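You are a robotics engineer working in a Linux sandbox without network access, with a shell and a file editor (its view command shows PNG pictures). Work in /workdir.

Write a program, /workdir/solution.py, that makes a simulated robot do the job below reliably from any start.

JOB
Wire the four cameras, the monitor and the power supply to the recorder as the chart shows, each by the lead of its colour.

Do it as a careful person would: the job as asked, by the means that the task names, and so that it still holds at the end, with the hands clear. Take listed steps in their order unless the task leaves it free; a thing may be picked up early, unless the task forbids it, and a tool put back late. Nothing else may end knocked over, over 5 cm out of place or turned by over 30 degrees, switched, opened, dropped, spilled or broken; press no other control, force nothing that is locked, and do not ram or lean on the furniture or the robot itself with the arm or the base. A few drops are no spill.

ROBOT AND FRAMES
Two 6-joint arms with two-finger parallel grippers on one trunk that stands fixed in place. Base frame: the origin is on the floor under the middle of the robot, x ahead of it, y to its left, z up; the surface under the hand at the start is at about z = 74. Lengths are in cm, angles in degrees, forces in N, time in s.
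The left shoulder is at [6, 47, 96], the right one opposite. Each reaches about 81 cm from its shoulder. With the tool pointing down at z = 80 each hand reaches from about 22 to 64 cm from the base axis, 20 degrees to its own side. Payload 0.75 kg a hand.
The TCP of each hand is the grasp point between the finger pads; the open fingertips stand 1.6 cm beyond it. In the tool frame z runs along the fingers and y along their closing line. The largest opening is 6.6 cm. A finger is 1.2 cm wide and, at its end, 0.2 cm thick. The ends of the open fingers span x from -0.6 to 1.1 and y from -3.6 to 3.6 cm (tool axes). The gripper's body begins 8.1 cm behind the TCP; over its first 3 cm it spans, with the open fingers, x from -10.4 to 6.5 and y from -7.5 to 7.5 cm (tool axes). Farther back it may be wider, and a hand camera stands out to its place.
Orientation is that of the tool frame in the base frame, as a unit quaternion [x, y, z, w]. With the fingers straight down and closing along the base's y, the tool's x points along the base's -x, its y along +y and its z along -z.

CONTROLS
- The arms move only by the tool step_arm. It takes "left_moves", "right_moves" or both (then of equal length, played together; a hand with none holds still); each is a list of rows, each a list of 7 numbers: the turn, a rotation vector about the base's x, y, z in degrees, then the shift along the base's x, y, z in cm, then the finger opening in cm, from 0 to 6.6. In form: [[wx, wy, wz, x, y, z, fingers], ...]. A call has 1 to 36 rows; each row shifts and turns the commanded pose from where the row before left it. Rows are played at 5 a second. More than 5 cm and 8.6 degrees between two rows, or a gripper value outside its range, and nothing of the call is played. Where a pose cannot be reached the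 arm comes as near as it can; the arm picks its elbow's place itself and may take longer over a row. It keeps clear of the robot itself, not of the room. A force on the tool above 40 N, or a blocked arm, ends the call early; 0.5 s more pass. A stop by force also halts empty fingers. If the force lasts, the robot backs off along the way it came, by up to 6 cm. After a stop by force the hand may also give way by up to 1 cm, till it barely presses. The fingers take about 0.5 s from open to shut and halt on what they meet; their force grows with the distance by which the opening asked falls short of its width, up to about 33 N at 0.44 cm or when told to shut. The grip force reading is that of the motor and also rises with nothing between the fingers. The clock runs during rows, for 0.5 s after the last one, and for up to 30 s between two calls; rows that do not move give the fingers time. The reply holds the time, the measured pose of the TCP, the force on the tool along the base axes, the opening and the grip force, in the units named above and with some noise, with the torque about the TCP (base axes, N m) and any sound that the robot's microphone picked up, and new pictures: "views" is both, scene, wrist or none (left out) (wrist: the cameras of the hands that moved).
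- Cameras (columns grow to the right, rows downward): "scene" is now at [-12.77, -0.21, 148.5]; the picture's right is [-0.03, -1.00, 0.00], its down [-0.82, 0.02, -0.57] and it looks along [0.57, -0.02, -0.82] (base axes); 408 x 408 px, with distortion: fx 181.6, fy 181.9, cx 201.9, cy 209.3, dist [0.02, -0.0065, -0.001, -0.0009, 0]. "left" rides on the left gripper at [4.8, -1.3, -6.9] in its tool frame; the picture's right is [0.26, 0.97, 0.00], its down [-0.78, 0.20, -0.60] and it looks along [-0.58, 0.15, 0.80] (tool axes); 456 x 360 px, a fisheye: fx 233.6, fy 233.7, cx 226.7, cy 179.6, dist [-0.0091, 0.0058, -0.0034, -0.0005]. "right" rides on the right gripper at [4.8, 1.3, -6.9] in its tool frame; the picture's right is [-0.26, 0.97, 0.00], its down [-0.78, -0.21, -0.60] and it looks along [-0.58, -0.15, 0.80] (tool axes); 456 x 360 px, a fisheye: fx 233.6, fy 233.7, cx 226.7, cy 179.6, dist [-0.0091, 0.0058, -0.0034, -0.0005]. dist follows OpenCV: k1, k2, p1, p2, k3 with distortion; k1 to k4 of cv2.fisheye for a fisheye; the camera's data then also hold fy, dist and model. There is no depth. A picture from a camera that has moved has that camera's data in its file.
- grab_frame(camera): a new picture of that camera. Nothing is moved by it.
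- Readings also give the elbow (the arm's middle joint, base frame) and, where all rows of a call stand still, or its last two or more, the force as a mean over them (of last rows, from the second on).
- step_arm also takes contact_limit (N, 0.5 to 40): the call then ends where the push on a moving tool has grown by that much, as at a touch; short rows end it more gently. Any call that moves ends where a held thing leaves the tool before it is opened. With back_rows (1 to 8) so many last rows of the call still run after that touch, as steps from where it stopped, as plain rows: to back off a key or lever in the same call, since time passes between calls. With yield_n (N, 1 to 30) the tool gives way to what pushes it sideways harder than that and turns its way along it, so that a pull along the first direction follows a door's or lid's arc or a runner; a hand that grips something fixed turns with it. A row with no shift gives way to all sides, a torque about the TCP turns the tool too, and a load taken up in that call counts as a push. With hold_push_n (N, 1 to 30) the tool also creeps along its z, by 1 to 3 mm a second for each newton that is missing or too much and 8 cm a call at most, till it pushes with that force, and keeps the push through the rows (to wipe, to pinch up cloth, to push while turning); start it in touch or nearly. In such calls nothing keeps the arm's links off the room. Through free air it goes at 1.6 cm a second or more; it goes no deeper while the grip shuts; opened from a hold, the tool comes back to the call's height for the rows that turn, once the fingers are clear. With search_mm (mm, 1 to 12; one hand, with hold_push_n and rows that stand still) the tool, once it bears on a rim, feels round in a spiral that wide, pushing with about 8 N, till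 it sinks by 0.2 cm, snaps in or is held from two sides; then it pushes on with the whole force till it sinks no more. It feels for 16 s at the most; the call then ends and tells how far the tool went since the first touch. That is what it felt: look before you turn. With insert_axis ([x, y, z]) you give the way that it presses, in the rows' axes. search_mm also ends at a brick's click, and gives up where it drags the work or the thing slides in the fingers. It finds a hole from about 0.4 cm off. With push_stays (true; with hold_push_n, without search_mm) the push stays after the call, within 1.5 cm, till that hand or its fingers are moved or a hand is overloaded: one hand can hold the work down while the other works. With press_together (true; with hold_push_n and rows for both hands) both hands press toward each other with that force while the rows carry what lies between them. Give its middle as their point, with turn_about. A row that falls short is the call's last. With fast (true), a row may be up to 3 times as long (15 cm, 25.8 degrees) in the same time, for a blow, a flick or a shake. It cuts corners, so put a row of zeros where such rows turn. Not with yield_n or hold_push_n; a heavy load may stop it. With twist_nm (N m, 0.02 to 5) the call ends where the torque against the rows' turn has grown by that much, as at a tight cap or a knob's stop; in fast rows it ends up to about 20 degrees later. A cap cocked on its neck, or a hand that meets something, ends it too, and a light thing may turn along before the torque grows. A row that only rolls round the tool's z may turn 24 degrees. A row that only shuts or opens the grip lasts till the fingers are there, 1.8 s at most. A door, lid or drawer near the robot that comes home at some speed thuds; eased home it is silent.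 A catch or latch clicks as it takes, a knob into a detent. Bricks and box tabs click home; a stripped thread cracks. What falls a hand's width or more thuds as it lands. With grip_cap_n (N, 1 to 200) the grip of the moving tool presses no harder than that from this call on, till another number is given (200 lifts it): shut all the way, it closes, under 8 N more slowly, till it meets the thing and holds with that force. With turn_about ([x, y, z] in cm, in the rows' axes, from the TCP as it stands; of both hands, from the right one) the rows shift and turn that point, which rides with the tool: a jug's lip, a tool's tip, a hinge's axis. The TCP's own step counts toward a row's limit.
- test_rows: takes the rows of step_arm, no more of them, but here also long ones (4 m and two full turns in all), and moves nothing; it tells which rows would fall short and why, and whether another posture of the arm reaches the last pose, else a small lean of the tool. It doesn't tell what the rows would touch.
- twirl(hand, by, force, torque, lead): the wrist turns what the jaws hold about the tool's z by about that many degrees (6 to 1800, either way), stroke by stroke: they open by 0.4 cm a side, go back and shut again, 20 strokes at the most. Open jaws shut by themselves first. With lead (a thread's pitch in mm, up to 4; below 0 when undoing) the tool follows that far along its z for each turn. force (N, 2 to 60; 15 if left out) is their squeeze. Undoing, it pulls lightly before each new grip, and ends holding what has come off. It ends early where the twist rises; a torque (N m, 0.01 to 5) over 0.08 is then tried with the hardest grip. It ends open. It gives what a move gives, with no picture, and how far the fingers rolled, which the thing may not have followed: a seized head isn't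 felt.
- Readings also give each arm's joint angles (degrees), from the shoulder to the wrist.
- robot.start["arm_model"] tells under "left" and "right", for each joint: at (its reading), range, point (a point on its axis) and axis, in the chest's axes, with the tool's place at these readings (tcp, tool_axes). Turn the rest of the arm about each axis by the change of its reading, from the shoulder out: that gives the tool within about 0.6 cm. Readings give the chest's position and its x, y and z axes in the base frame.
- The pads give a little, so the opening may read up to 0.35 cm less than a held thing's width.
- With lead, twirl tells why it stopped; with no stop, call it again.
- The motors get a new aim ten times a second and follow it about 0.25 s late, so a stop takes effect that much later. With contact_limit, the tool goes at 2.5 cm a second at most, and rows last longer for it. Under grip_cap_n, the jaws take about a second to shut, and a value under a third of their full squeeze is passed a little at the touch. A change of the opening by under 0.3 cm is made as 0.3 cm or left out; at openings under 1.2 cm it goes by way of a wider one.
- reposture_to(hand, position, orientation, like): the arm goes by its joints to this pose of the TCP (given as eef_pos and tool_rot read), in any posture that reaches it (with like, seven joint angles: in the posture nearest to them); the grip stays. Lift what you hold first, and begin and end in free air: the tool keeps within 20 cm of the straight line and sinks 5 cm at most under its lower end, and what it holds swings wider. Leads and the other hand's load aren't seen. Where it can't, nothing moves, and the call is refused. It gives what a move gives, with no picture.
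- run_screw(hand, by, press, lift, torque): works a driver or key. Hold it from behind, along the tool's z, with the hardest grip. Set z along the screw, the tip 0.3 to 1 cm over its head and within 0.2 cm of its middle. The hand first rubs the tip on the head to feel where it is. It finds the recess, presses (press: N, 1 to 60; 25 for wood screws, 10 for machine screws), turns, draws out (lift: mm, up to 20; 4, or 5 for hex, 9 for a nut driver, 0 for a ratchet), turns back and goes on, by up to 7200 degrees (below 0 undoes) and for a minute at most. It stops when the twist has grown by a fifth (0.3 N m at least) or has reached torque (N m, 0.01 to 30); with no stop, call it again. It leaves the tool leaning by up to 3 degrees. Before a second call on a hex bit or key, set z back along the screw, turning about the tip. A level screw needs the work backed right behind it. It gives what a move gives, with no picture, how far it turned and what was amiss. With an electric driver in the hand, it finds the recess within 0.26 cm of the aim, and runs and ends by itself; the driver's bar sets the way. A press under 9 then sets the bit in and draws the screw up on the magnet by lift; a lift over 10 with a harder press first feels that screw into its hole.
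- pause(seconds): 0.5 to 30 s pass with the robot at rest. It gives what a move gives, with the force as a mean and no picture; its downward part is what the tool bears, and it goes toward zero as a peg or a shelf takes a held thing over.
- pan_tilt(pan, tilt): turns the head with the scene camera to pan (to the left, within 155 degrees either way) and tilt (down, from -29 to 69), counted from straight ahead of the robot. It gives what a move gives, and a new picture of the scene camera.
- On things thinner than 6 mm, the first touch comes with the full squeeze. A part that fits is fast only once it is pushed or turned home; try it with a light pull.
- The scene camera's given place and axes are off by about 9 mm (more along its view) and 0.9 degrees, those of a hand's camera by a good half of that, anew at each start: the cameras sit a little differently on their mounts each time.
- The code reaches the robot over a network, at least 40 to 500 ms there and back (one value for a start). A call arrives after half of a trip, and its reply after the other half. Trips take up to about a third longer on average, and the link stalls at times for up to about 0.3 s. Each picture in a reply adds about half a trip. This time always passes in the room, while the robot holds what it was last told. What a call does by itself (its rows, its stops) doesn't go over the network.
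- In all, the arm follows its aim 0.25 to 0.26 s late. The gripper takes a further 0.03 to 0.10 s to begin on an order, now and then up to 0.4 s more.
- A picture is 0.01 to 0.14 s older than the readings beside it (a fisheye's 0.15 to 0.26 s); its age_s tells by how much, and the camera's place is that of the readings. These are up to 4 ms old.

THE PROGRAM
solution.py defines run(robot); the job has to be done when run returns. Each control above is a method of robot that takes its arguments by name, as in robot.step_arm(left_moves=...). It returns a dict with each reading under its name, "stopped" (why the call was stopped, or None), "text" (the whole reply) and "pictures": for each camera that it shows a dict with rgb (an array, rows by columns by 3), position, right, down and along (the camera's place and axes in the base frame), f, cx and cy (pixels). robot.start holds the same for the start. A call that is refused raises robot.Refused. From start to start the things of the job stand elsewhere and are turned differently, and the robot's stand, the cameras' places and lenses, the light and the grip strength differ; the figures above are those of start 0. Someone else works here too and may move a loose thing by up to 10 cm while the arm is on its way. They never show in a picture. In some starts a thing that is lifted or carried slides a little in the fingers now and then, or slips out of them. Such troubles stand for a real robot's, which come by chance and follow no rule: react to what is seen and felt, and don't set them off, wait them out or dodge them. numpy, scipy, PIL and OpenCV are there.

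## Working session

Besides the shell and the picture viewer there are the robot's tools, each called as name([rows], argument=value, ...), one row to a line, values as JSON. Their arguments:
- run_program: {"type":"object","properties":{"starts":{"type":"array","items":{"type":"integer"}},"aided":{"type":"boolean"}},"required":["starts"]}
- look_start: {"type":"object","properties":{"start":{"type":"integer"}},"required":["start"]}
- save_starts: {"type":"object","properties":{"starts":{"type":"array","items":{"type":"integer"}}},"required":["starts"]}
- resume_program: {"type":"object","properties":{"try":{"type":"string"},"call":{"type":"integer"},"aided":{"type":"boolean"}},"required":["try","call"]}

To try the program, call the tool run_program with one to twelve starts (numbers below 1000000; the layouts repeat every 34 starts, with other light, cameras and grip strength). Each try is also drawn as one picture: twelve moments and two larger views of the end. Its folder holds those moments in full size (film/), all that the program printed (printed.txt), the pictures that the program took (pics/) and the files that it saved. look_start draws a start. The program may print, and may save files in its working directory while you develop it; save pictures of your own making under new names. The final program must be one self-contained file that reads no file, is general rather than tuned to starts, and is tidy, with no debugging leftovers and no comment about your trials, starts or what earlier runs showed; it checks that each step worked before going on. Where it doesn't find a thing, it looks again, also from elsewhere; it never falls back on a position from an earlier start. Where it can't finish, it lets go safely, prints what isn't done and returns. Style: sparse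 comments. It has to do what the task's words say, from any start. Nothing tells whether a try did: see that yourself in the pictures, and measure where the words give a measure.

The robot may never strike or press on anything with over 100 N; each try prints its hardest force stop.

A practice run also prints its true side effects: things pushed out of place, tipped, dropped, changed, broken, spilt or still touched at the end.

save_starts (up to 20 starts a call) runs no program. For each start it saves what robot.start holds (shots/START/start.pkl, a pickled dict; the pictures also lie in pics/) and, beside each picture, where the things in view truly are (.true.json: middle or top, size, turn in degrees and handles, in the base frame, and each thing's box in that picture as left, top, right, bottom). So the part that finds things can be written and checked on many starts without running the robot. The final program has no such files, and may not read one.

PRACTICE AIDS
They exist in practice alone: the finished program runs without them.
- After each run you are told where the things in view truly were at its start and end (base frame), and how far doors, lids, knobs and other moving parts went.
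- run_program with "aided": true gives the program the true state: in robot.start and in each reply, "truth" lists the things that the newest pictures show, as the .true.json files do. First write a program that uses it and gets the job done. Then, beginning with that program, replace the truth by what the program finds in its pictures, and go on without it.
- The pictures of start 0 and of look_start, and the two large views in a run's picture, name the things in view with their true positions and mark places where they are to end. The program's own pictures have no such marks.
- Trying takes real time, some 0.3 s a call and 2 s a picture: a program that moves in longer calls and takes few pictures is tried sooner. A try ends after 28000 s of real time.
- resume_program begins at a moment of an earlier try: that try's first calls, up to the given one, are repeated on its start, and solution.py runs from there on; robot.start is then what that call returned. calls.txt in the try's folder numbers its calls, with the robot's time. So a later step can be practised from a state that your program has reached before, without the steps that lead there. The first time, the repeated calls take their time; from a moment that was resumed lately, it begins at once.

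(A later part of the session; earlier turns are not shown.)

```bash
cd /workdir && cat src/3_kin.py src/4_plug.py
```

```text
# ---------------------------------------------------------------- kinematics and calibration

HANDS = ('left', 'right')
DOWN = pose(R=np.diag([-1., 1, -1]))


class Chain:
    """An arm's six joints, in the base frame."""

    def __init__(self, start, hand):
        model = start['arm_model'][hand]
        chest = pose(start['chest position'], np.array(start['chest axes'], float).T)
        self.used = [i for i, axis in enumerate(model['axis']) if any(axis)]
        self.at, self.range, axes, points = (np.array(model[k], float)[self.used] for k in ('at', 'range', 'axis', 'point'))
        self.axes = axes / norm(axes, axis=1, keepdims=True) @ chest[:3, :3].T
        self.points = mapped(chest, points)
        u, _, vt = np.linalg.svd(np.array(model['tool_axes'], float).T)
        self.tool = chest @ pose(model['tcp'], u @ vt)

    def forward(self, q, jacobian=False):
        R, p, axes, points = np.eye(3), np.zeros(3), [], []
        for angle, axis, point in zip(q - self.at, self.axes, self.points):
            axes.append(R @ axis)
            points.append(R @ point + p)
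            step = turn(axis * angle)
            R, p = R @ step, p + R @ (point - step @ point)
        T = pose(p, R) @ self.tool
        if not jacobian:
            return T
        return T, np.c_[np.cross(axes, T[:3, 3] - np.array(points)) * np.pi / 180, axes].T

    def solve(self, target, q):
        """Joint angles near q for the target, or None."""
        scale = np.array([1, 1, 1, .3, .3, .3])
        for _ in range(40):
            T, J = self.forward(q, True)
            e, J = gap(T, target) * scale, J * scale[:, None]
            if norm(e) < .004:
                return q
            step = J.T @ np.linalg.solve(J @ J.T + 2e-5 * np.eye(6), e)
            q = q + step * min(1, 25 / abs(step).max())
        return None


class Calibration:
    """Kalman filter for the bench's pose in the base frame and for the offsets of both arms' joints."""

    JOINT_SD = (2, 1.5, 1.5, 3.5, 3, 3.5)
    LOOSE = np.diag(np.array([.12, .12, .12, .35, .35, .35]) ** 2)

    def __init__(self, start, bench):
        self.chains = {hand: Chain(start, hand) for hand in HANDS}
        self.first_guess = bench
        self.state = np.zeros(18)
        self.cov = np.diag(np.r_[1.5, 1.5, .4, .2, .2, 1, self.JOINT_SD, self.JOINT_SD] ** 2)

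    def parts(self, hand, state=None):
        state = self.state if state is None else state
        return nudged(self.first_guess, state[:6]), state[6:].reshape(2, 6)[HANDS.index(hand)]

    def tool(self, hand, q, read, state=None):
        """True pose of the tool on the bench, from the joint and pose readings."""
        bench, offsets = self.parts(hand, state)
        chain = self.chains[hand]
        return inv(bench) @ chain.forward(q + offsets) @ inv(chain.forward(q)) @ read

    def joints(self, hand, T, q):
        """Joint readings near q that bring the tool to T on the bench, or None."""
        bench, offsets = self.parts(hand)
        q = self.chains[hand].solve(bench @ T, q + offsets)
        return None if q is None else q - offsets

    def fit(self, view, hand, q, read, mount):
        """Places a hand's view by the bench's edges and learns from it. Gives the tool's pose and the edges found."""
        guess = self.tool(hand, q, read)
        J = slopes(lambda s: gap(guess, self.tool(hand, q, read, s)), self.state)
        prior = J @ self.cov @ J.T + self.LOOSE
        to_camera = lambda x: inv(nudged(guess, x) @ mount)
        sight = (guess @ mount)[:3, 3] - BENCH[:, :3]
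        edges = BENCH[(BENCH[:, 0] < 0) | (-sight[:, 0] > .25 * norm(sight, axis=1))]
        x, cov, agree, shown = align(view, edges, to_camera, prior)
        info, unsure = inv(prior), np.trace(prior[3:, 3:]) > 4
        needed = max(70, .65 * shown.sum(), min(120, .82 * shown.sum())) if unsure else max(25, .45 * shown.sum())
        if agree.sum() < needed or x @ info @ x > 30:
            return guess, 0
        gain = self.cov @ J.T @ info
        self.state = self.state + gain @ x
        self.cov = self.cov - gain @ (prior - cov) @ gain.T
        return nudged(guess, x), int(agree.sum())


def find_mount(views, stated):
    """The camera's true pose on the tool, from the fingers' edges in (view, opening) pairs; None if they don't fit."""
    prior = np.diag(np.array([.45, .35, .45, .35, .35, .35]) ** 2)
    to_camera = lambda x: inv(nudged(stated, x))
    fits = []
    for view, width in views:
        E = finger_edges(width)
        x, cov, agree, _ = align(view, E, to_camera, prior, 4000)
        fits.append((agree.sum(), x, inv(cov)))
    most, best, _ = max(fits, key=lambda f: f[0])
    fits = [f for f in fits if norm(f[1][:3] - best[:3]) < .3]
    H = sum(f[2] for f in fits) - (len(fits) - 1) * inv(prior)
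    return nudged(stated, np.linalg.solve(H, sum(f[2] @ f[1] for f in fits))) if most >= 45 else None


def mask_fingers(view, mount, width):
    for piece, side in itertools.product(FINGER, (1, -1)):
        view.blank(mapped(inv(mount), (piece + (0, width / 2, 0)) * (1, side, 1)))


def find_bench(view):
    """Rough pose of the bench from the head's picture, by the coloured bars of the chart; None if it isn't there."""
    tint = view.rgb / (view.rgb.sum(2, keepdims=True) + 30)
    tint = tint - tint.mean(2, keepdims=True)
    x, y = np.meshgrid(np.arange(30, 70, .5), np.arange(-30, 30, .5))
    origins = np.stack([x, y, np.full_like(x, 74)], -1).reshape(-1, 1, 3)
    bars = np.array([[(0, s, 3.6 * i) for s in (-7.4, -6.5, -5.6, 5.6, 6.5, 7.4)] for i in range(1, 5)])
    beyond = bars[:, [0, -1]] * (1, 9.1 / 7.4, 1)
    colour = lambda P: norm(sample(tint, view.project(origins + mapped(CHART, P.reshape(-1, 3)))), axis=2)
    score = np.minimum(colour(bars), .15).reshape(len(origins), 4, -1).mean(2).min(1) - colour(beyond).mean(1)
    if score.max() < .02:
        return None
    guess = pose(origins[score.argmax(), 0])
    prior = np.diag(np.array([2, 1, 1, .7, .7, 1]) ** 2)
    to_camera = lambda z: inv(view.T) @ nudged(guess, z)
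    z, _, agree, _ = align(view, BENCH, to_camera, prior)
    return facing(guess[:3, 3] + (z[0], z[1], 0), z[5] / 2) if agree.sum() > 100 else None


# ---------------------------------------------------------------- plugs
# A plug's frame lies in the middle of its boot, x towards the tip, y across its broad side.

class Shape:
    def __init__(self, boot, tip, neck):
        self.boot, self.tip, self.neck = np.array(boot, float), np.array(tip, float), np.array(neck, float)
        self.reach = boot[0] / 2 + tip[0]
        self.parts = [(np.zeros(3), self.boot / 2), (np.array([(boot[0] + tip[0]) / 2, 0, 0]), self.tip / 2)]
        self.cord = (np.array([-boot[0] / 2 - 2, 0, 0]), np.array([2, neck[1] / 2, neck[1] / 2]))

    def edges(self, eye):
        """The edges seen from eye. In place of a colour mix: 1 for the boot's outline, 0 for its creases, -1 for the tip."""
        rows = []
        for part, (centre, half) in enumerate(self.parts):
            for axis, si, sj in itertools.product(range(3), (-1, 1), (-1, 1)):
                u, a, b = np.eye(3)[axis], np.eye(3)[(axis + 1) % 3] * si, np.eye(3)[(axis + 2) % 3] * sj
                mid = centre + (a + b) * half
                sight = (eye - mid) / norm(eye - mid)
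                low, high = sorted((sight @ a, sight @ b))
                if high < 0 or (low > 0 and (part or low < .15)) or (part and mid[0] < centre[0]):
                    continue
                role = -1 if part else int(low <= 0)
                normal = a + b if role else a - b
                count = int(np.clip(half[axis] * 8, 3, 9))
                rows.append(edge(mid - u * half, mid + u * half, normal, count, .14 / half[axis] / 2 + .05, (role, 0, 0)))
        E = np.vstack(rows)
        hidden = pierces(E[:, :3], eye, *self.cord) | ((E[:, 9] < 0) & pierces(E[:, :3], eye, np.zeros(3), self.boot / 2 + .03))
        return E[~hidden & ~((E[:, 9] > 0) & pierces(E[:, :3], eye, *self.parts[1]))]


def pierces(P, eye, centre, half):
    """Whether the lines from the points P to eye pass through the box."""
    d = eye - P + 1e-9
    t = np.sort(np.stack([(centre - half - P) / d, (centre + half - P) / d]), axis=0)
    return t[1].min(1) > np.maximum(t[0].max(1), 0)


SHAPES = {'network': Shape((2.68, 1.29, 1.07), (1.22, 1.18, .77), (1, .8)),
          'video': Shape((2.7, 1.91, 1.06), (.87, 1.38, .42), (1, .8)),
          'power': Shape((2.68, 1.06, 1.06), (.95, .42, .42), (1, .8))}


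def colour_steps(view, E, uv, t, n, reach):
    s = np.arange(-reach - 1.5, reach + 1.51, .5)
    p = profiles(view.rgb, uv, t, n, s)
    rise = norm(p[:, 3:] + p[:, 2:-1] - p[:, 1:-2] - p[:, :-3], axis=2)
    shift, found = peaks(rise / (p.mean((1, 2))[:, None] + 20) / .14, s[:-3] + .75, reach)
    return shift, found & (sample(view.clear, uv) > .5)


KINDS = {'green': 'network', 'red': 'network', 'blue': 'network', 'yellow': 'network', 'white': 'video', 'black': 'power'}
HUES = {'green': (-1, .05), 'red': (.87, -.48), 'blue': (-.45, .89), 'yellow': (.08, -1)}
CELL = .15
GRID = np.stack(np.meshgrid(np.arange(TABLE_FRONT - 2, .5, CELL), np.arange(-TABLE_SIDE - 2, TABLE_SIDE + 2, CELL), [.8],
                            indexing='ij'), -1)[:, :, 0]


def on_table(P, margin):
    return (P[..., 0] > TABLE_FRONT + margin) & (P[..., 0] < -margin) & (abs(P[..., 1]) < TABLE_SIDE - margin)


def along_sight(view, P, z):
    """The points at height z that the view shows in the same place as P."""
    sight = view.T[:3, 3] - P
    return P + sight * (z - P[..., 2:]) / sight[..., 2:]


def table_colour(view):
    uv = view.project(GRID[::3, ::3][on_table(GRID[::3, ::3], 1)])
    uv = uv[sample(view.clear, uv) > .9]
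    return np.median(sample(view.rgb, uv), 0) if len(uv) > 300 else None


def tints(view, table):
    """For each lead's colour, how much each pixel looks like it."""
    a = np.log((cv2.GaussianBlur(view.rgb, (0, 0), .7) + 8) / (table + 8))
    u, w, light = a[..., 0] - a[..., 1], a[..., 2] - (a[..., 0] + a[..., 1]) / 2, a.mean(2)
    size = np.hypot(u, w) + 1e-6
    maps = {c: ramp(size, .18, .36) * ramp((u * hue[0] + w * hue[1]) / size, .86, .95) for c, hue in HUES.items()}
    plain = (view.clear * (size < .07) * (light > -1)).astype(np.float32)
    light = light - cv2.blur(light * plain, (61, 61)) / (cv2.blur(plain, (61, 61)) + .01)
    maps['white'] = ramp(w + .4 * np.minimum(light, .25), .08, .16) * ramp(size, .36, .26) * ramp(light, -.15, 0)
    maps['black'] = ramp(light, -.45, -.7) * ramp(size, .45, .3)
    return {c: m.astype(np.float32) for c, m in maps.items()}


def plan_view(view):
    """The table from above in each lead's colour, and the cells that the view shows."""
    uv, sight = view.project(GRID), view.T[:3, 3] - GRID
    seen = (sight[..., 2] > .5 * norm(sight, axis=2)) & (sample(view.clear, uv) > .9) & on_table(along_sight(view, GRID, 0), .25)
    return {colour: sample(tint, uv) * seen for colour, tint in view.tints.items()}, seen


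def plan_values(plan, P):
    return sample(plan, ((P[..., :2] - GRID[0, 0, :2]) / CELL)[..., ::-1])


def best_strips(plan, cells, judge, least, spacing, count):
    """Poses of the strips that judge rates best, in order. It is given the plan's mean along (from x, to x, at y)."""
    yaws = np.arange(-180, 180, 10)
    along = np.c_[np.cos(np.radians(yaws)), np.sin(np.radians(yaws))]
    soft, found = cv2.GaussianBlur(plan, (0, 0), .8), []

    def mean(x0, x1, y):
        steps = np.linspace(x0, x1, 6)[:, None, None] * along + y * along[:, ::-1] * (-1, 1)
        return sample(soft, (cells[:, None, None] + steps / CELL)[..., ::-1]).mean(1)

    if len(cells):
        scores = judge(mean)
        score = scores.max(1)
        while len(found) < count and score.max() > least:
            k = score.argmax()
            found.append(facing(GRID[tuple(cells[k])], yaws[scores[k].argmax()]))
            score[norm(cells - cells[k], axis=1) * CELL < spacing] = 0
    return found


def boot_candidates(plan, colour):
    flank = SHAPES[KINDS[colour]].boot[1] / 2 + .55

    def judge(mean):
        body = np.minimum(mean(-1.1, 1.1, .4), mean(-1.1, 1.1, -.4))
        return body * (.75 + .25 * mean(-2.9, -1.6, 0)) - (mean(-1.1, 1.1, flank) + mean(-1.1, 1.1, -flank)) / 4 - mean(1.7, 3, 0) / 2

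    return best_strips(plan, np.argwhere(cv2.blur(plan, (7, 7)) > .5), judge, .42, 3, 4)


def cord_points(plan, spacing=2.):
    judge = lambda mean: mean(-1.2, 1.2, 0) - mean(-1, 1, .65) - mean(-1, 1, -.65) - (mean(-1, 1, .25) - mean(-1, 1, -.25)) ** 2
    return best_strips(plan, np.argwhere(plan > .6), judge, .6, spacing, 40)


def patches(shape, E, eye, colour):
    """Points that should show the lead's colour, and points round the boot that should not."""
    half, inner = shape.boot / 2, [[(x - shape.boot[0] / 2, 0, 0) for x in (-.5, -.8, -1.1, -1.4)]]
    for axis, side in itertools.product(range(3), (-1, 1)):
        P = np.insert(np.array(list(itertools.product((-.7, -.25, .25, .7), repeat=2))), axis, side, 1) * half
        sight = (eye - P.mean(0)) / norm(eye - P.mean(0))
        if side * sight[axis] > .25 and (axis or side < 0) and (colour != 'white' or (axis, side) == (2, 1)):
            inner.append(P)
    rim = E[E[:, 9] > 0]
    out = np.cross(rim[:, 3:6], eye - rim[:, :3])
    out *= (np.sign((out * rim[:, 6:9]).sum(1)) / norm(out, axis=1))[:, None]
    outer = rim[:, :3] + .28 * out
    return np.vstack(inner), outer[~pierces(outer, outer + 1.5 * (outer - eye), *shape.cord) & ~pierces(outer, eye, *shape.cord)]


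class Sighting:
    """A plug fitted to one view, starting from guess; sd bounds the shift and turn in the plug's own axes."""

    def __init__(self, view, colour, guess, sd, count=1500):
        shape, tint = SHAPES[KINDS[colour]], view.tints[colour]
        prior = np.diag(np.array(sd, float) ** 2)
        place = lambda x: guess @ nudged(np.eye(4), x)
        to_camera = lambda x: inv(view.T) @ place(x)
        eye = lambda x: inv(to_camera(x))[:3, 3]
        x = np.zeros(6)
        E = shape.edges(eye(x))
        inner, outer = patches(shape, E, eye(x), colour)
        n = traces(view, carried(to_camera(x), E))[2]
        weights = np.vstack([np.c_[n[:, 0] ** 2, 2 * n[:, 0] * n[:, 1], n[:, 1] ** 2, np.zeros((len(n), 3))],
                             np.tile(np.eye(6)[3], (len(inner), 1)), np.tile(np.eye(6)[4], (len(outer), 1))])

        def features(blur):
            G, soft = gradients(view, blur), cv2.GaussianBlur(tint, (0, 0), blur)
            gx, gy = G[..., :3], G[..., 3:]
            soft = np.where(view.clear > .5, soft, .5)
            return np.dstack([(gx * gx).mean(2), (gx * gy).mean(2), (gy * gy).mean(2), soft, 1 - soft, soft])

        x = search(view, np.vstack([E[:, :3], inner, outer]), weights, features, to_camera, prior, count, 1.5)
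        E = shape.edges(eye(x))
        x, self.cov, self.agree, shown = refine(view, E, to_camera, x, prior, colour_steps, (2, 1.5, 1.5))
        self.T, self.edges, self.surprise = place(x), E, float(x @ inv(prior) @ x)
        looks = []
        for P in patches(shape, E, eye(x), colour):
            uv = view.pixels(mapped(to_camera(x), P))
            clear = sample(view.clear, uv)
            looks.append(float((sample(tint, uv) * clear).sum() / (clear.sum() + 1e-6)))
        self.filled, self.spilt = looks
        self.shown = float(shown.mean())
        self.match = float((self.agree & shown).sum() / max(shown.sum(), 10))
        self.score = (self.match + self.filled - self.spilt) / 2 - self.surprise / 200
        self.plausible = self.match > .55 and self.filled > .4 and self.shown > .4


def best_sighting(view, colour, guesses, sd):
    """The best fit to the view. The first guess is the likeliest; the others are tried only where it fits badly."""
    first = Sighting(view, colour, guesses[0], sd)
    if first.match > .82 and first.score > .7 or len(guesses) == 1:
        return first
    other = max((Sighting(view, colour, guess, sd, 800) for guess in guesses[1:]), key=lambda seen: seen.score)
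    return other if other.score > first.score + .05 else first


def loose_sighting(view, colour, G, sd=(.5, .5, .3, 10, 6, 8)):
    """Fits a plug near G that may be rolled, or held up by other leads."""
    yaw, rise, _ = angles(G)
    rolls = (0, 30, -30) if colour == 'black' else (0, 35, -35, 70, -70)
    others = [facing(along_sight(view, G[:3, 3], z), yaw, rise, roll) for z in (.6, 1.6, 2.8) for roll in rolls]
    return best_sighting(view, colour, [G] + others, sd)


def loose_plugs(view, colour, plan):
    """Poses of the plugs of that colour that the view shows on the table."""
    guesses = [pose(along_sight(view, G[:3, 3], .6), G[:3, :3]) for G in boot_candidates(plan, colour)]
    return [seen.T for seen in (loose_sighting(view, colour, G) for G in guesses) if seen.score > .62 and seen.shown > .6]
```

```bash
cd /workdir && cat src/5_arm.py src/6_plan.py
```

```text
# ---------------------------------------------------------------- arms

WRIST = 20
PLATE_FRONT, PLATE_TOP = 17.3, 84.1
# x, y to the hand's side, z, pitch, opening
CALIBRATION_POSES = ((-17, 15, 17, 12, 6.6), (-11, 10, 9, 25, 4), (-14, 19, 13, 18, 6.6), (-18, 6, 19, 8, 5),
                     (-14, 8, 12, 22, 6.6), (-19, 12, 22, 15, 3))


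class Trouble(Exception):
    """A step did not work; the caller may look again and retry."""


def hand_pose(p, yaw=0., pitch=0., roll=0.):
    """Tool pose with the camera behind, fingers swung forward from straight down by pitch."""
    return facing(p, yaw, 0, roll) @ facing(rise=pitch) @ DOWN


def blend(A, B, laps):
    """The way from A to B as a function of 0..1, and its length in rows; laps adds whole turns about the vertical."""
    yaws = [angles(T @ DOWN)[0] for T in (A, B)]
    tilts = [gap(np.eye(4), facing(yaw=-yaw) @ T @ DOWN)[3:] for yaw, T in zip(yaws, (A, B))]
    swing, lean, shift = wrap(yaws[1] - yaws[0]) + 360 * laps, tilts[1] - tilts[0], B[:3, 3] - A[:3, 3]
    way = lambda s: facing(A[:3, 3] + s * shift, yaws[0] + s * swing) @ pose(R=turn(tilts[0] + s * lean)) @ DOWN
    return way, norm(shift), abs(swing) + norm(lean)


class Arm:
    def __init__(self, rig, name):
        self.rig, self.name, self.side = rig, name, 1 if name == 'left' else -1
        self.bias, self.mount = np.zeros(6), None
        self.update(rig.robot.start)
        self.grip = min(self.width, 6.6)

    def update(self, reply):
        get = lambda key: reply[self.name + '_' + key]
        self.read = pose(get('eef_pos'), Rotation.from_quat(get('tool_rot')).as_matrix())
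        self.q = np.array(get('joint angles'), float)[self.chain.used]
        self.width, self.force = get('grip_width'), np.array(get('wrist_force'))

    @property
    def chain(self):
        return self.rig.calibration.chains[self.name]

    @property
    def tool(self):
        return nudged(self.rig.calibration.tool(self.name, self.q, self.read), self.bias)

    def slack(self, q):
        """Degrees left to the nearest joint limit."""
        return min((q - self.chain.range[:, 0]).min(), (self.chain.range[:, 1] - q).min())

    def strain(self, T, opening=3.):
        """How awkward a tool pose is for this arm: 0 if easy, infinite if out of reach."""
        calibration = self.rig.calibration
        base = calibration.parts(self.name)[0] @ T
        out = mapped(base, (0, 0, -WRIST)) - self.chain.points[1]
        swing = -np.degrees(np.arctan2(out[1], out[0]))
        seed = np.array([swing * self.side, 25, 85, 0, 60, wrap(swing + angles(base @ DOWN)[0]) * self.side])
        q = calibration.joints(self.name, T, seed) if norm(out) < 62 else None
        if q is None or self.slack(q) < 8 or q[2] < 32 or q[4] < 13:
            return np.inf
        P = mapped(self.chain.forward(q), np.vstack([RAILS, finger_points(opening)]))
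        room = np.maximum(P[:, 0] - PLATE_FRONT, P[:, 2] - PLATE_TOP).min()
        if room < 0:
            return np.inf
        return max(0, 80 - q[2]) / 20 + max(0, 25 - q[4]) / 6 + max(0, 20 - self.slack(q)) / 12 + 4 * max(0, .5 - room)

    def route(self, targets, stride=3., start=None):
        """Joint readings, a row apart, along straight lines through the targets; None if the arm can't follow."""
        A, q = start or (self.tool, self.q)
        route = []
        for B in targets:
            for laps in (0, -1, 1):
                way, length, swing = blend(A, B, laps)
                count, leg = int(max(1, np.ceil(length / stride), np.ceil(swing / 7.5))), [q]
                for s in np.arange(1, count + 1) / count:
                    step = self.rig.calibration.joints(self.name, nudged(way(s), -self.bias), leg[-1])
                    if step is None or self.slack(step) < min(3, self.slack(q) - .5):
                        break
                    parts = int(np.ceil(abs(step - leg[-1]).max() / 12 + 1e-6))
                    leg += list(np.linspace(leg[-1], step, parts + 1)[1:])
                else:
                    break
            else:
                return None
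            route += leg[1:]
            A, q = B, leg[-1]
        return route

    def rows(self, route, grip):
        poses, rows = [self.read] + [self.chain.forward(q) for q in route], []
        for A, B in zip(poses, poses[1:]):
            step = gap(A, B)
            parts = int(max(1, np.ceil(norm(step[:3]) / 4.8), np.ceil(norm(step[3:]) / 8.4)))
            rows += [[*(step[3:] / parts), *(step[:3] / parts), grip]] * parts
        return rows

    def play(self, rows, **options):
        for i in range(0, len(rows), 36):
            moves = {self.name + '_moves': [[float(v) for v in row] for row in rows[i:i + 36]]}
            try:
                reply = self.rig.note(self.rig.robot.step_arm(views='none', **moves, **options))
            except self.rig.robot.Refused as refusal:
                raise Trouble('a move was refused: %s' % refusal)
            if reply['stopped']:
                break
        self.grip = rows[-1][6]
        return reply

    def move(self, *targets, grip=None, stride=3., rest=1, **options):
        """One pass through the targets. Gives the reply."""
        grip = self.grip if grip is None else grip
        if norm(gap(self.tool, targets[-1])[:3]) > 6:
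            self.bias = np.zeros(6)
        route = self.route(targets, stride)
        if route is None:
            raise Trouble('the %s hand cannot reach' % self.name)
        return self.play(self.rows(route, grip) + [[0] * 6 + [grip]] * rest, **options)

    def go(self, *targets, within=.8, tries=3, **options):
        """Moves through the targets and trims the end pose."""
        for _ in range(tries):
            self.move(*targets, **options)
            targets, miss = targets[-1:], gap(self.tool, targets[-1])
            if norm(miss[:3]) < within and norm(miss[3:]) < 1 + 4 * within:
                return
        if norm(miss[:3]) > within + 1:
            raise Trouble('the %s hand was held up' % self.name)

    def set_grip(self, grip, **options):
        return self.play([[0] * 6 + [grip]] * 2, **options)

    def picture(self):
        view = View(self.rig.robot.grab_frame(camera=self.name)['pictures'][self.name])
        self.read = view.stated @ inv(self.stated_mount)
        return view

    def look(self, view=None):
        """A placed picture from this hand. It also refreshes the calibration."""
        view, calibration = view or self.picture(), self.rig.calibration
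        mask_fingers(view, self.mount, self.width)
        tool, view.edges = calibration.fit(view, self.name, self.q, self.read, self.mount)
        self.bias = gap(calibration.tool(self.name, self.q, self.read), tool)
        view.T = tool @ self.mount
        table = table_colour(view)
        self.table = self.table if table is None else table
        view.tints = tints(view, self.table)
        return view


class Rig:
    def __init__(self, robot):
        self.robot, self.time, self.snaps = robot, 0, 0
        self.calibration = Calibration(robot.start, self.locate_bench())
        self.arms = [Arm(self, name) for name in HANDS]

    def note(self, reply):
        self.time = reply['t']
        self.snaps += 'snap' in str(reply.get('heard'))
        for arm in self.arms:
            arm.update(reply)
        return reply

    def locate_bench(self):
        bench = find_bench(View(self.robot.start['pictures']['scene']))
        for pan, tilt in ((0, 48), (12, 42), (-12, 42)):
            if bench is None:
                bench = find_bench(View(self.robot.pan_tilt(pan=pan, tilt=tilt)['pictures']['scene']))
        if bench is None:
            raise Trouble('the chart is not in sight')
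        return bench

    def calibrate(self, arm):
        """Finds the camera's seat on the hand and the arm's errors."""
        first = View(self.robot.start['pictures'][arm.name])
        reading = pose(self.robot.start[arm.name + '_eef_pos'], Rotation.from_quat(self.robot.start[arm.name + '_tool_rot']).as_matrix())
        arm.stated_mount, arm.table = inv(reading) @ first.stated, np.array([170., 160, 150])
        seen, good = [(first, arm.width)], 0
        for x, y, z, pitch, grip in CALIBRATION_POSES:
            arm.go(hand_pose((x, y * arm.side, z), 0, pitch), grip=grip, within=2, rest=2)
            view = arm.picture()
            seen.append((view, arm.width))
            arm.mount = find_mount(seen, arm.stated_mount)
            if arm.mount is not None:
                clear = view.clear.copy()
                good += arm.look(view).edges >= 70
                view.clear = clear
            if good >= 2:
                return
        raise Trouble('the %s camera does not make out the bench' % arm.name)

    def park(self, arm, grip=None):
        """Lifts the hand and takes it out to its own side."""
        spot = inv(self.calibration.parts(arm.name)[0]) @ hand_pose((27, 40 * arm.side, 98))
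        arm.go(shifted(arm.tool, (0, 0, max(0, 12 - arm.tool[2, 3]))), spot, within=3, grip=grip)


# ---------------------------------------------------------------- planning grasps

DEVICES = [((0, -36, -1), (40, 36, DEVICE_TOP)), ((8.5, -27.5, 0), (40, -13, 12.7)), ((8.5, 13, 0), (40, 27.5, 12.7))]
PITCHES = (12, 20, 28, 35)
LEANS = (0, 6, -6, 12, -12, 19, -19, 26, -26, 33, -33)
CORD_LENGTH, CORD_WIDTH, NECK = 40, .55, -2.6


def port_pose(port, back=0.):
    """Pose of a plug whose tip is that far before the port."""
    kind, y = PORTS[port]
    return pose((-SHAPES[kind].reach - back, y, PORT_Z))


def home_pose(port):
    return port_pose(port, -SHAPES[PORTS[port][0]].tip[0])


def clearance(T, opening, seated):
    """Least distance of a hand at T from the devices and the seated plugs, and of its body from the leads on the table."""
    body = mapped(T, BODY)
    P = np.vstack([mapped(T, finger_points(opening)), body])
    blocks = DEVICES + [((-4, PORTS[p][1] - .9, 0), (0, PORTS[p][1] + .9, PORT_Z + .6)) for p in seated]
    return min(body[:, 2].min() - 1.8, *(np.maximum(low - P, P - high).max(1).min() for low, high in blocks))


def levelled(T):
    """A loose plug's pose without its roll, and flat on the table unless it plainly lies on something."""
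    yaw, rise, _ = angles(T)
    if T[2, 3] < .85 and abs(rise) < 8:
        return facing((*T[:2, 3], min(T[2, 3], .57) if T[2, 3] < .35 else .57), yaw)
    return facing((*T[:2, 3], max(T[2, 3], .57)), yaw, rise)


def rolled(T, colour):
    """How far a plug is rolled from lying flat; a small roll counts as none."""
    roll = wrap(angles(T)[2], 90 if KINDS[colour] == 'power' else 180)
    return roll if abs(roll) > 9 else 0


class Grasp:
    """A way to take a thing that lies at G: lean tips the hand sideways, flip turns it about, slide moves it to the tip."""

    def __init__(self, arm, pitch, lean=0, flip=0, slide=0., width=1.3, gape=1.3):
        self.arm, self.pitch, self.lean, self.flip, self.slide = arm, pitch, lean, flip, slide
        self.width, self.opening = width, width + gape
        self.kind = (arm.name, pitch, flip)

    def tool(self, G, lean=None):
        lean = self.lean if lean is None else lean
        T = levelled(G) @ facing((self.slide, 0, 0), roll=lean) @ hand_pose((0, 0, 0), self.flip, self.pitch) @ pose((-.4, 0, -1.53))
        tips = mapped(T, finger_points(self.width)[::24])
        return shifted(T, (0, 0, max(tips[:, 2].mean() - .42 - abs(lean) / 150, -.1) - tips[:, 2].min()))

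    def effort(self, G, seated, lean=None):
        T = self.tool(G, lean)
        if clearance(T, self.opening, seated) < .35:
            return np.inf
        low = self.arm.strain(T, self.opening)
        return low if low == np.inf else max(low, self.arm.strain(shifted(T, (0, 0, 6)))) / 2


def covered(clutter, G, xs, ys):
    """The share of a patch, given in the axes of G, that other leads cover."""
    x, y = np.meshgrid(np.linspace(*xs, 8), np.linspace(*ys, 5))
    return float(plan_values(clutter, mapped(levelled(G), np.stack([x, y, 0 * x], -1))).mean())


def hindrance(clutter, G, slide, width, gape):
    """The cost of other leads lying where the fingers come down."""
    xs, near, far = (slide - .8, slide + .7), width / 2 + .15, (width + gape) / 2 + .2
    return 6 * (covered(clutter, G, xs, (near, far)) + covered(clutter, G, xs, (-far, -near)) + covered(clutter, G, xs, (-near, near)))


def cheapest(options, seated, limit):
    """Of (cost, grasp, pose) options the cheapest grasp and its pose, the arm's effort counted in; None above the limit."""
    best = None
    for cost, grasp, G in sorted(options, key=lambda option: option[0]):
        if cost < limit:
            cost += grasp.effort(G, seated)
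            if cost < limit:
                limit, best = cost, (grasp, G)
    return best


class Planner:
    """Chooses grasps and places from what is known of the table."""

    def __init__(self, arms, wiring):
        self.arms, self.wiring, self.seated, self.strains = arms, wiring, set(), {}
        self.failed, self.failed_places = [], []
        self.plans = {colour: np.zeros(GRID.shape[:2], np.float32) for colour in wiring}

    def clutter(self, colour):
        return np.max([plan for c, plan in self.plans.items() if c != colour], 0) * (GRID[..., 0] < -.8)

    def anchors(self, colour):
        return [port_pose(port)[:3, 3] for port in self.wiring[colour] if port in self.seated]

    def takers(self, port):
        """The arms and pitches that work at the port, with their cost."""
        if port not in self.strains:
            strain = lambda arm, pitch: max(arm.strain(Grasp(arm, pitch).tool(port_pose(port, back))) for back in (-1, 5))
            self.strains[port] = [(strain(*kind), *kind) for kind in itertools.product(self.arms, PITCHES)]
        limit = max(2.3, min(s[0] for s in self.strains[port]) + .5)
        return [(2 * strain + abs(pitch - 28) / 20, arm, pitch) for strain, arm, pitch in self.strains[port] if strain < limit]

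    def direct(self, colour, G, port, limit=9):
        """A grasp with which the plug at G can go straight to the port, or None."""
        width, clutter, roll = SHAPES[KINDS[colour]].boot[1], self.clutter(colour), rolled(G, colour)
        leans = [lean for lean in LEANS if abs(lean - roll) <= 12 or abs(lean) == 33 and 0 < roll / lean - 1 < .7]
        options = []
        for gape, slide in itertools.product((1.3, .8), (0, -.35, .25)):
            extra = hindrance(clutter, G, slide, width, gape) + abs(slide) + .3 * (1.3 - gape)
            for (cost, arm, pitch), lean in itertools.product(self.takers(port), leans):
                grasp = Grasp(arm, pitch, lean, 0, slide, width, gape)
                if pitch > 15 or slide < 0:
                    options.append((cost + extra + abs(lean - roll) / 10 + 1.5 * self.failed.count(grasp.kind), grasp, G))
        return (cheapest(options, self.seated, limit) or (None,))[0]

    def cord_hold(self, colour, G, roll, seen):
        """A grasp on the lead behind the plug at G, and the pose that it refers to; None if there is none."""
        clutter, anchors = self.clutter(colour), self.anchors(colour)
        away = lambda C: norm(C[:2, 3] - G[:2, 3])
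        points = [C for C in cord_points(self.plans[colour]) if away(C) > 4 * seen and all(norm(C[:3, 3] - a) > 10 for a in anchors)]
        holds = [(G, NECK, 0.)] * seen + [(pose((*C[:2, 3], .3), C[:3, :3]), 0, .5 + away(C) / 4) for C in sorted(points, key=away)[:12]]
        options = []
        for (C, slide, cost), gape in itertools.product(holds, (1.5, .9)):
            cost += hindrance(clutter, C, slide, CORD_WIDTH, gape) * 1.5 + .6 * (1.5 - gape)
            cost += 2 * sum(norm(C[:2, 3] - place) < 1.5 for place in self.failed_places)
            wanted = np.clip(roll / 2, -33, 33) * (C is G)
            cost += abs(roll) / 20 * (C is not G)
            for arm, pitch, flip, lean in itertools.product(self.arms, (5, 20), (0, 180), LEANS):
                grasp = Grasp(arm, pitch, lean, flip, slide, CORD_WIDTH, gape)
                backwards = -np.cos(np.radians(angles(C)[0] + flip))
                options.append((cost + abs(lean - wanted) / 15 + pitch / 60 + flip / 360 * (C is G) + max(0, backwards)
                                + self.failed.count(grasp.kind), grasp, C))
        return cheapest(options, self.seated, 20)

    def free_spots(self, colour, G, port, least, turning=True):
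        """Clear places, at least that far from G, from which a plug can go straight to the port; best first."""
        clutter, yaw = self.clutter(colour), angles(G)[0]
        yaws = {np.clip(yaw, -100, 100) * share for share in (1, .75)} if turning else {yaw}
        spots = [facing((x, y, .57), a) for x in np.arange(-20, -6, 1.5) for y in range(-30, 31, 2) for a in yaws]
        spots = [S for S in spots if least <= norm(S[:2, 3] - G[:2, 3])
                 and all(norm(S[:3, 3] - a) < CORD_LENGTH for a in self.anchors(colour))]
        spots.sort(key=lambda S: norm(S[:2, 3] - G[:2, 3]) + abs(angles(S)[0] - yaw) / 6 + 80 * covered(clutter, S, (-3, 2.8), (-1.6, 1.6)))
        takers = [Grasp(arm, pitch) for _, arm, pitch in self.takers(port)]
        for S in spots:
            flat = facing(S[:3, 3], np.clip(angles(S)[0], -100, 100))
            if any(clearance(g.tool(flat), 3, self.seated) > 1.5 and g.arm.strain(g.tool(flat)) < 1 for g in takers):
                yield S
```

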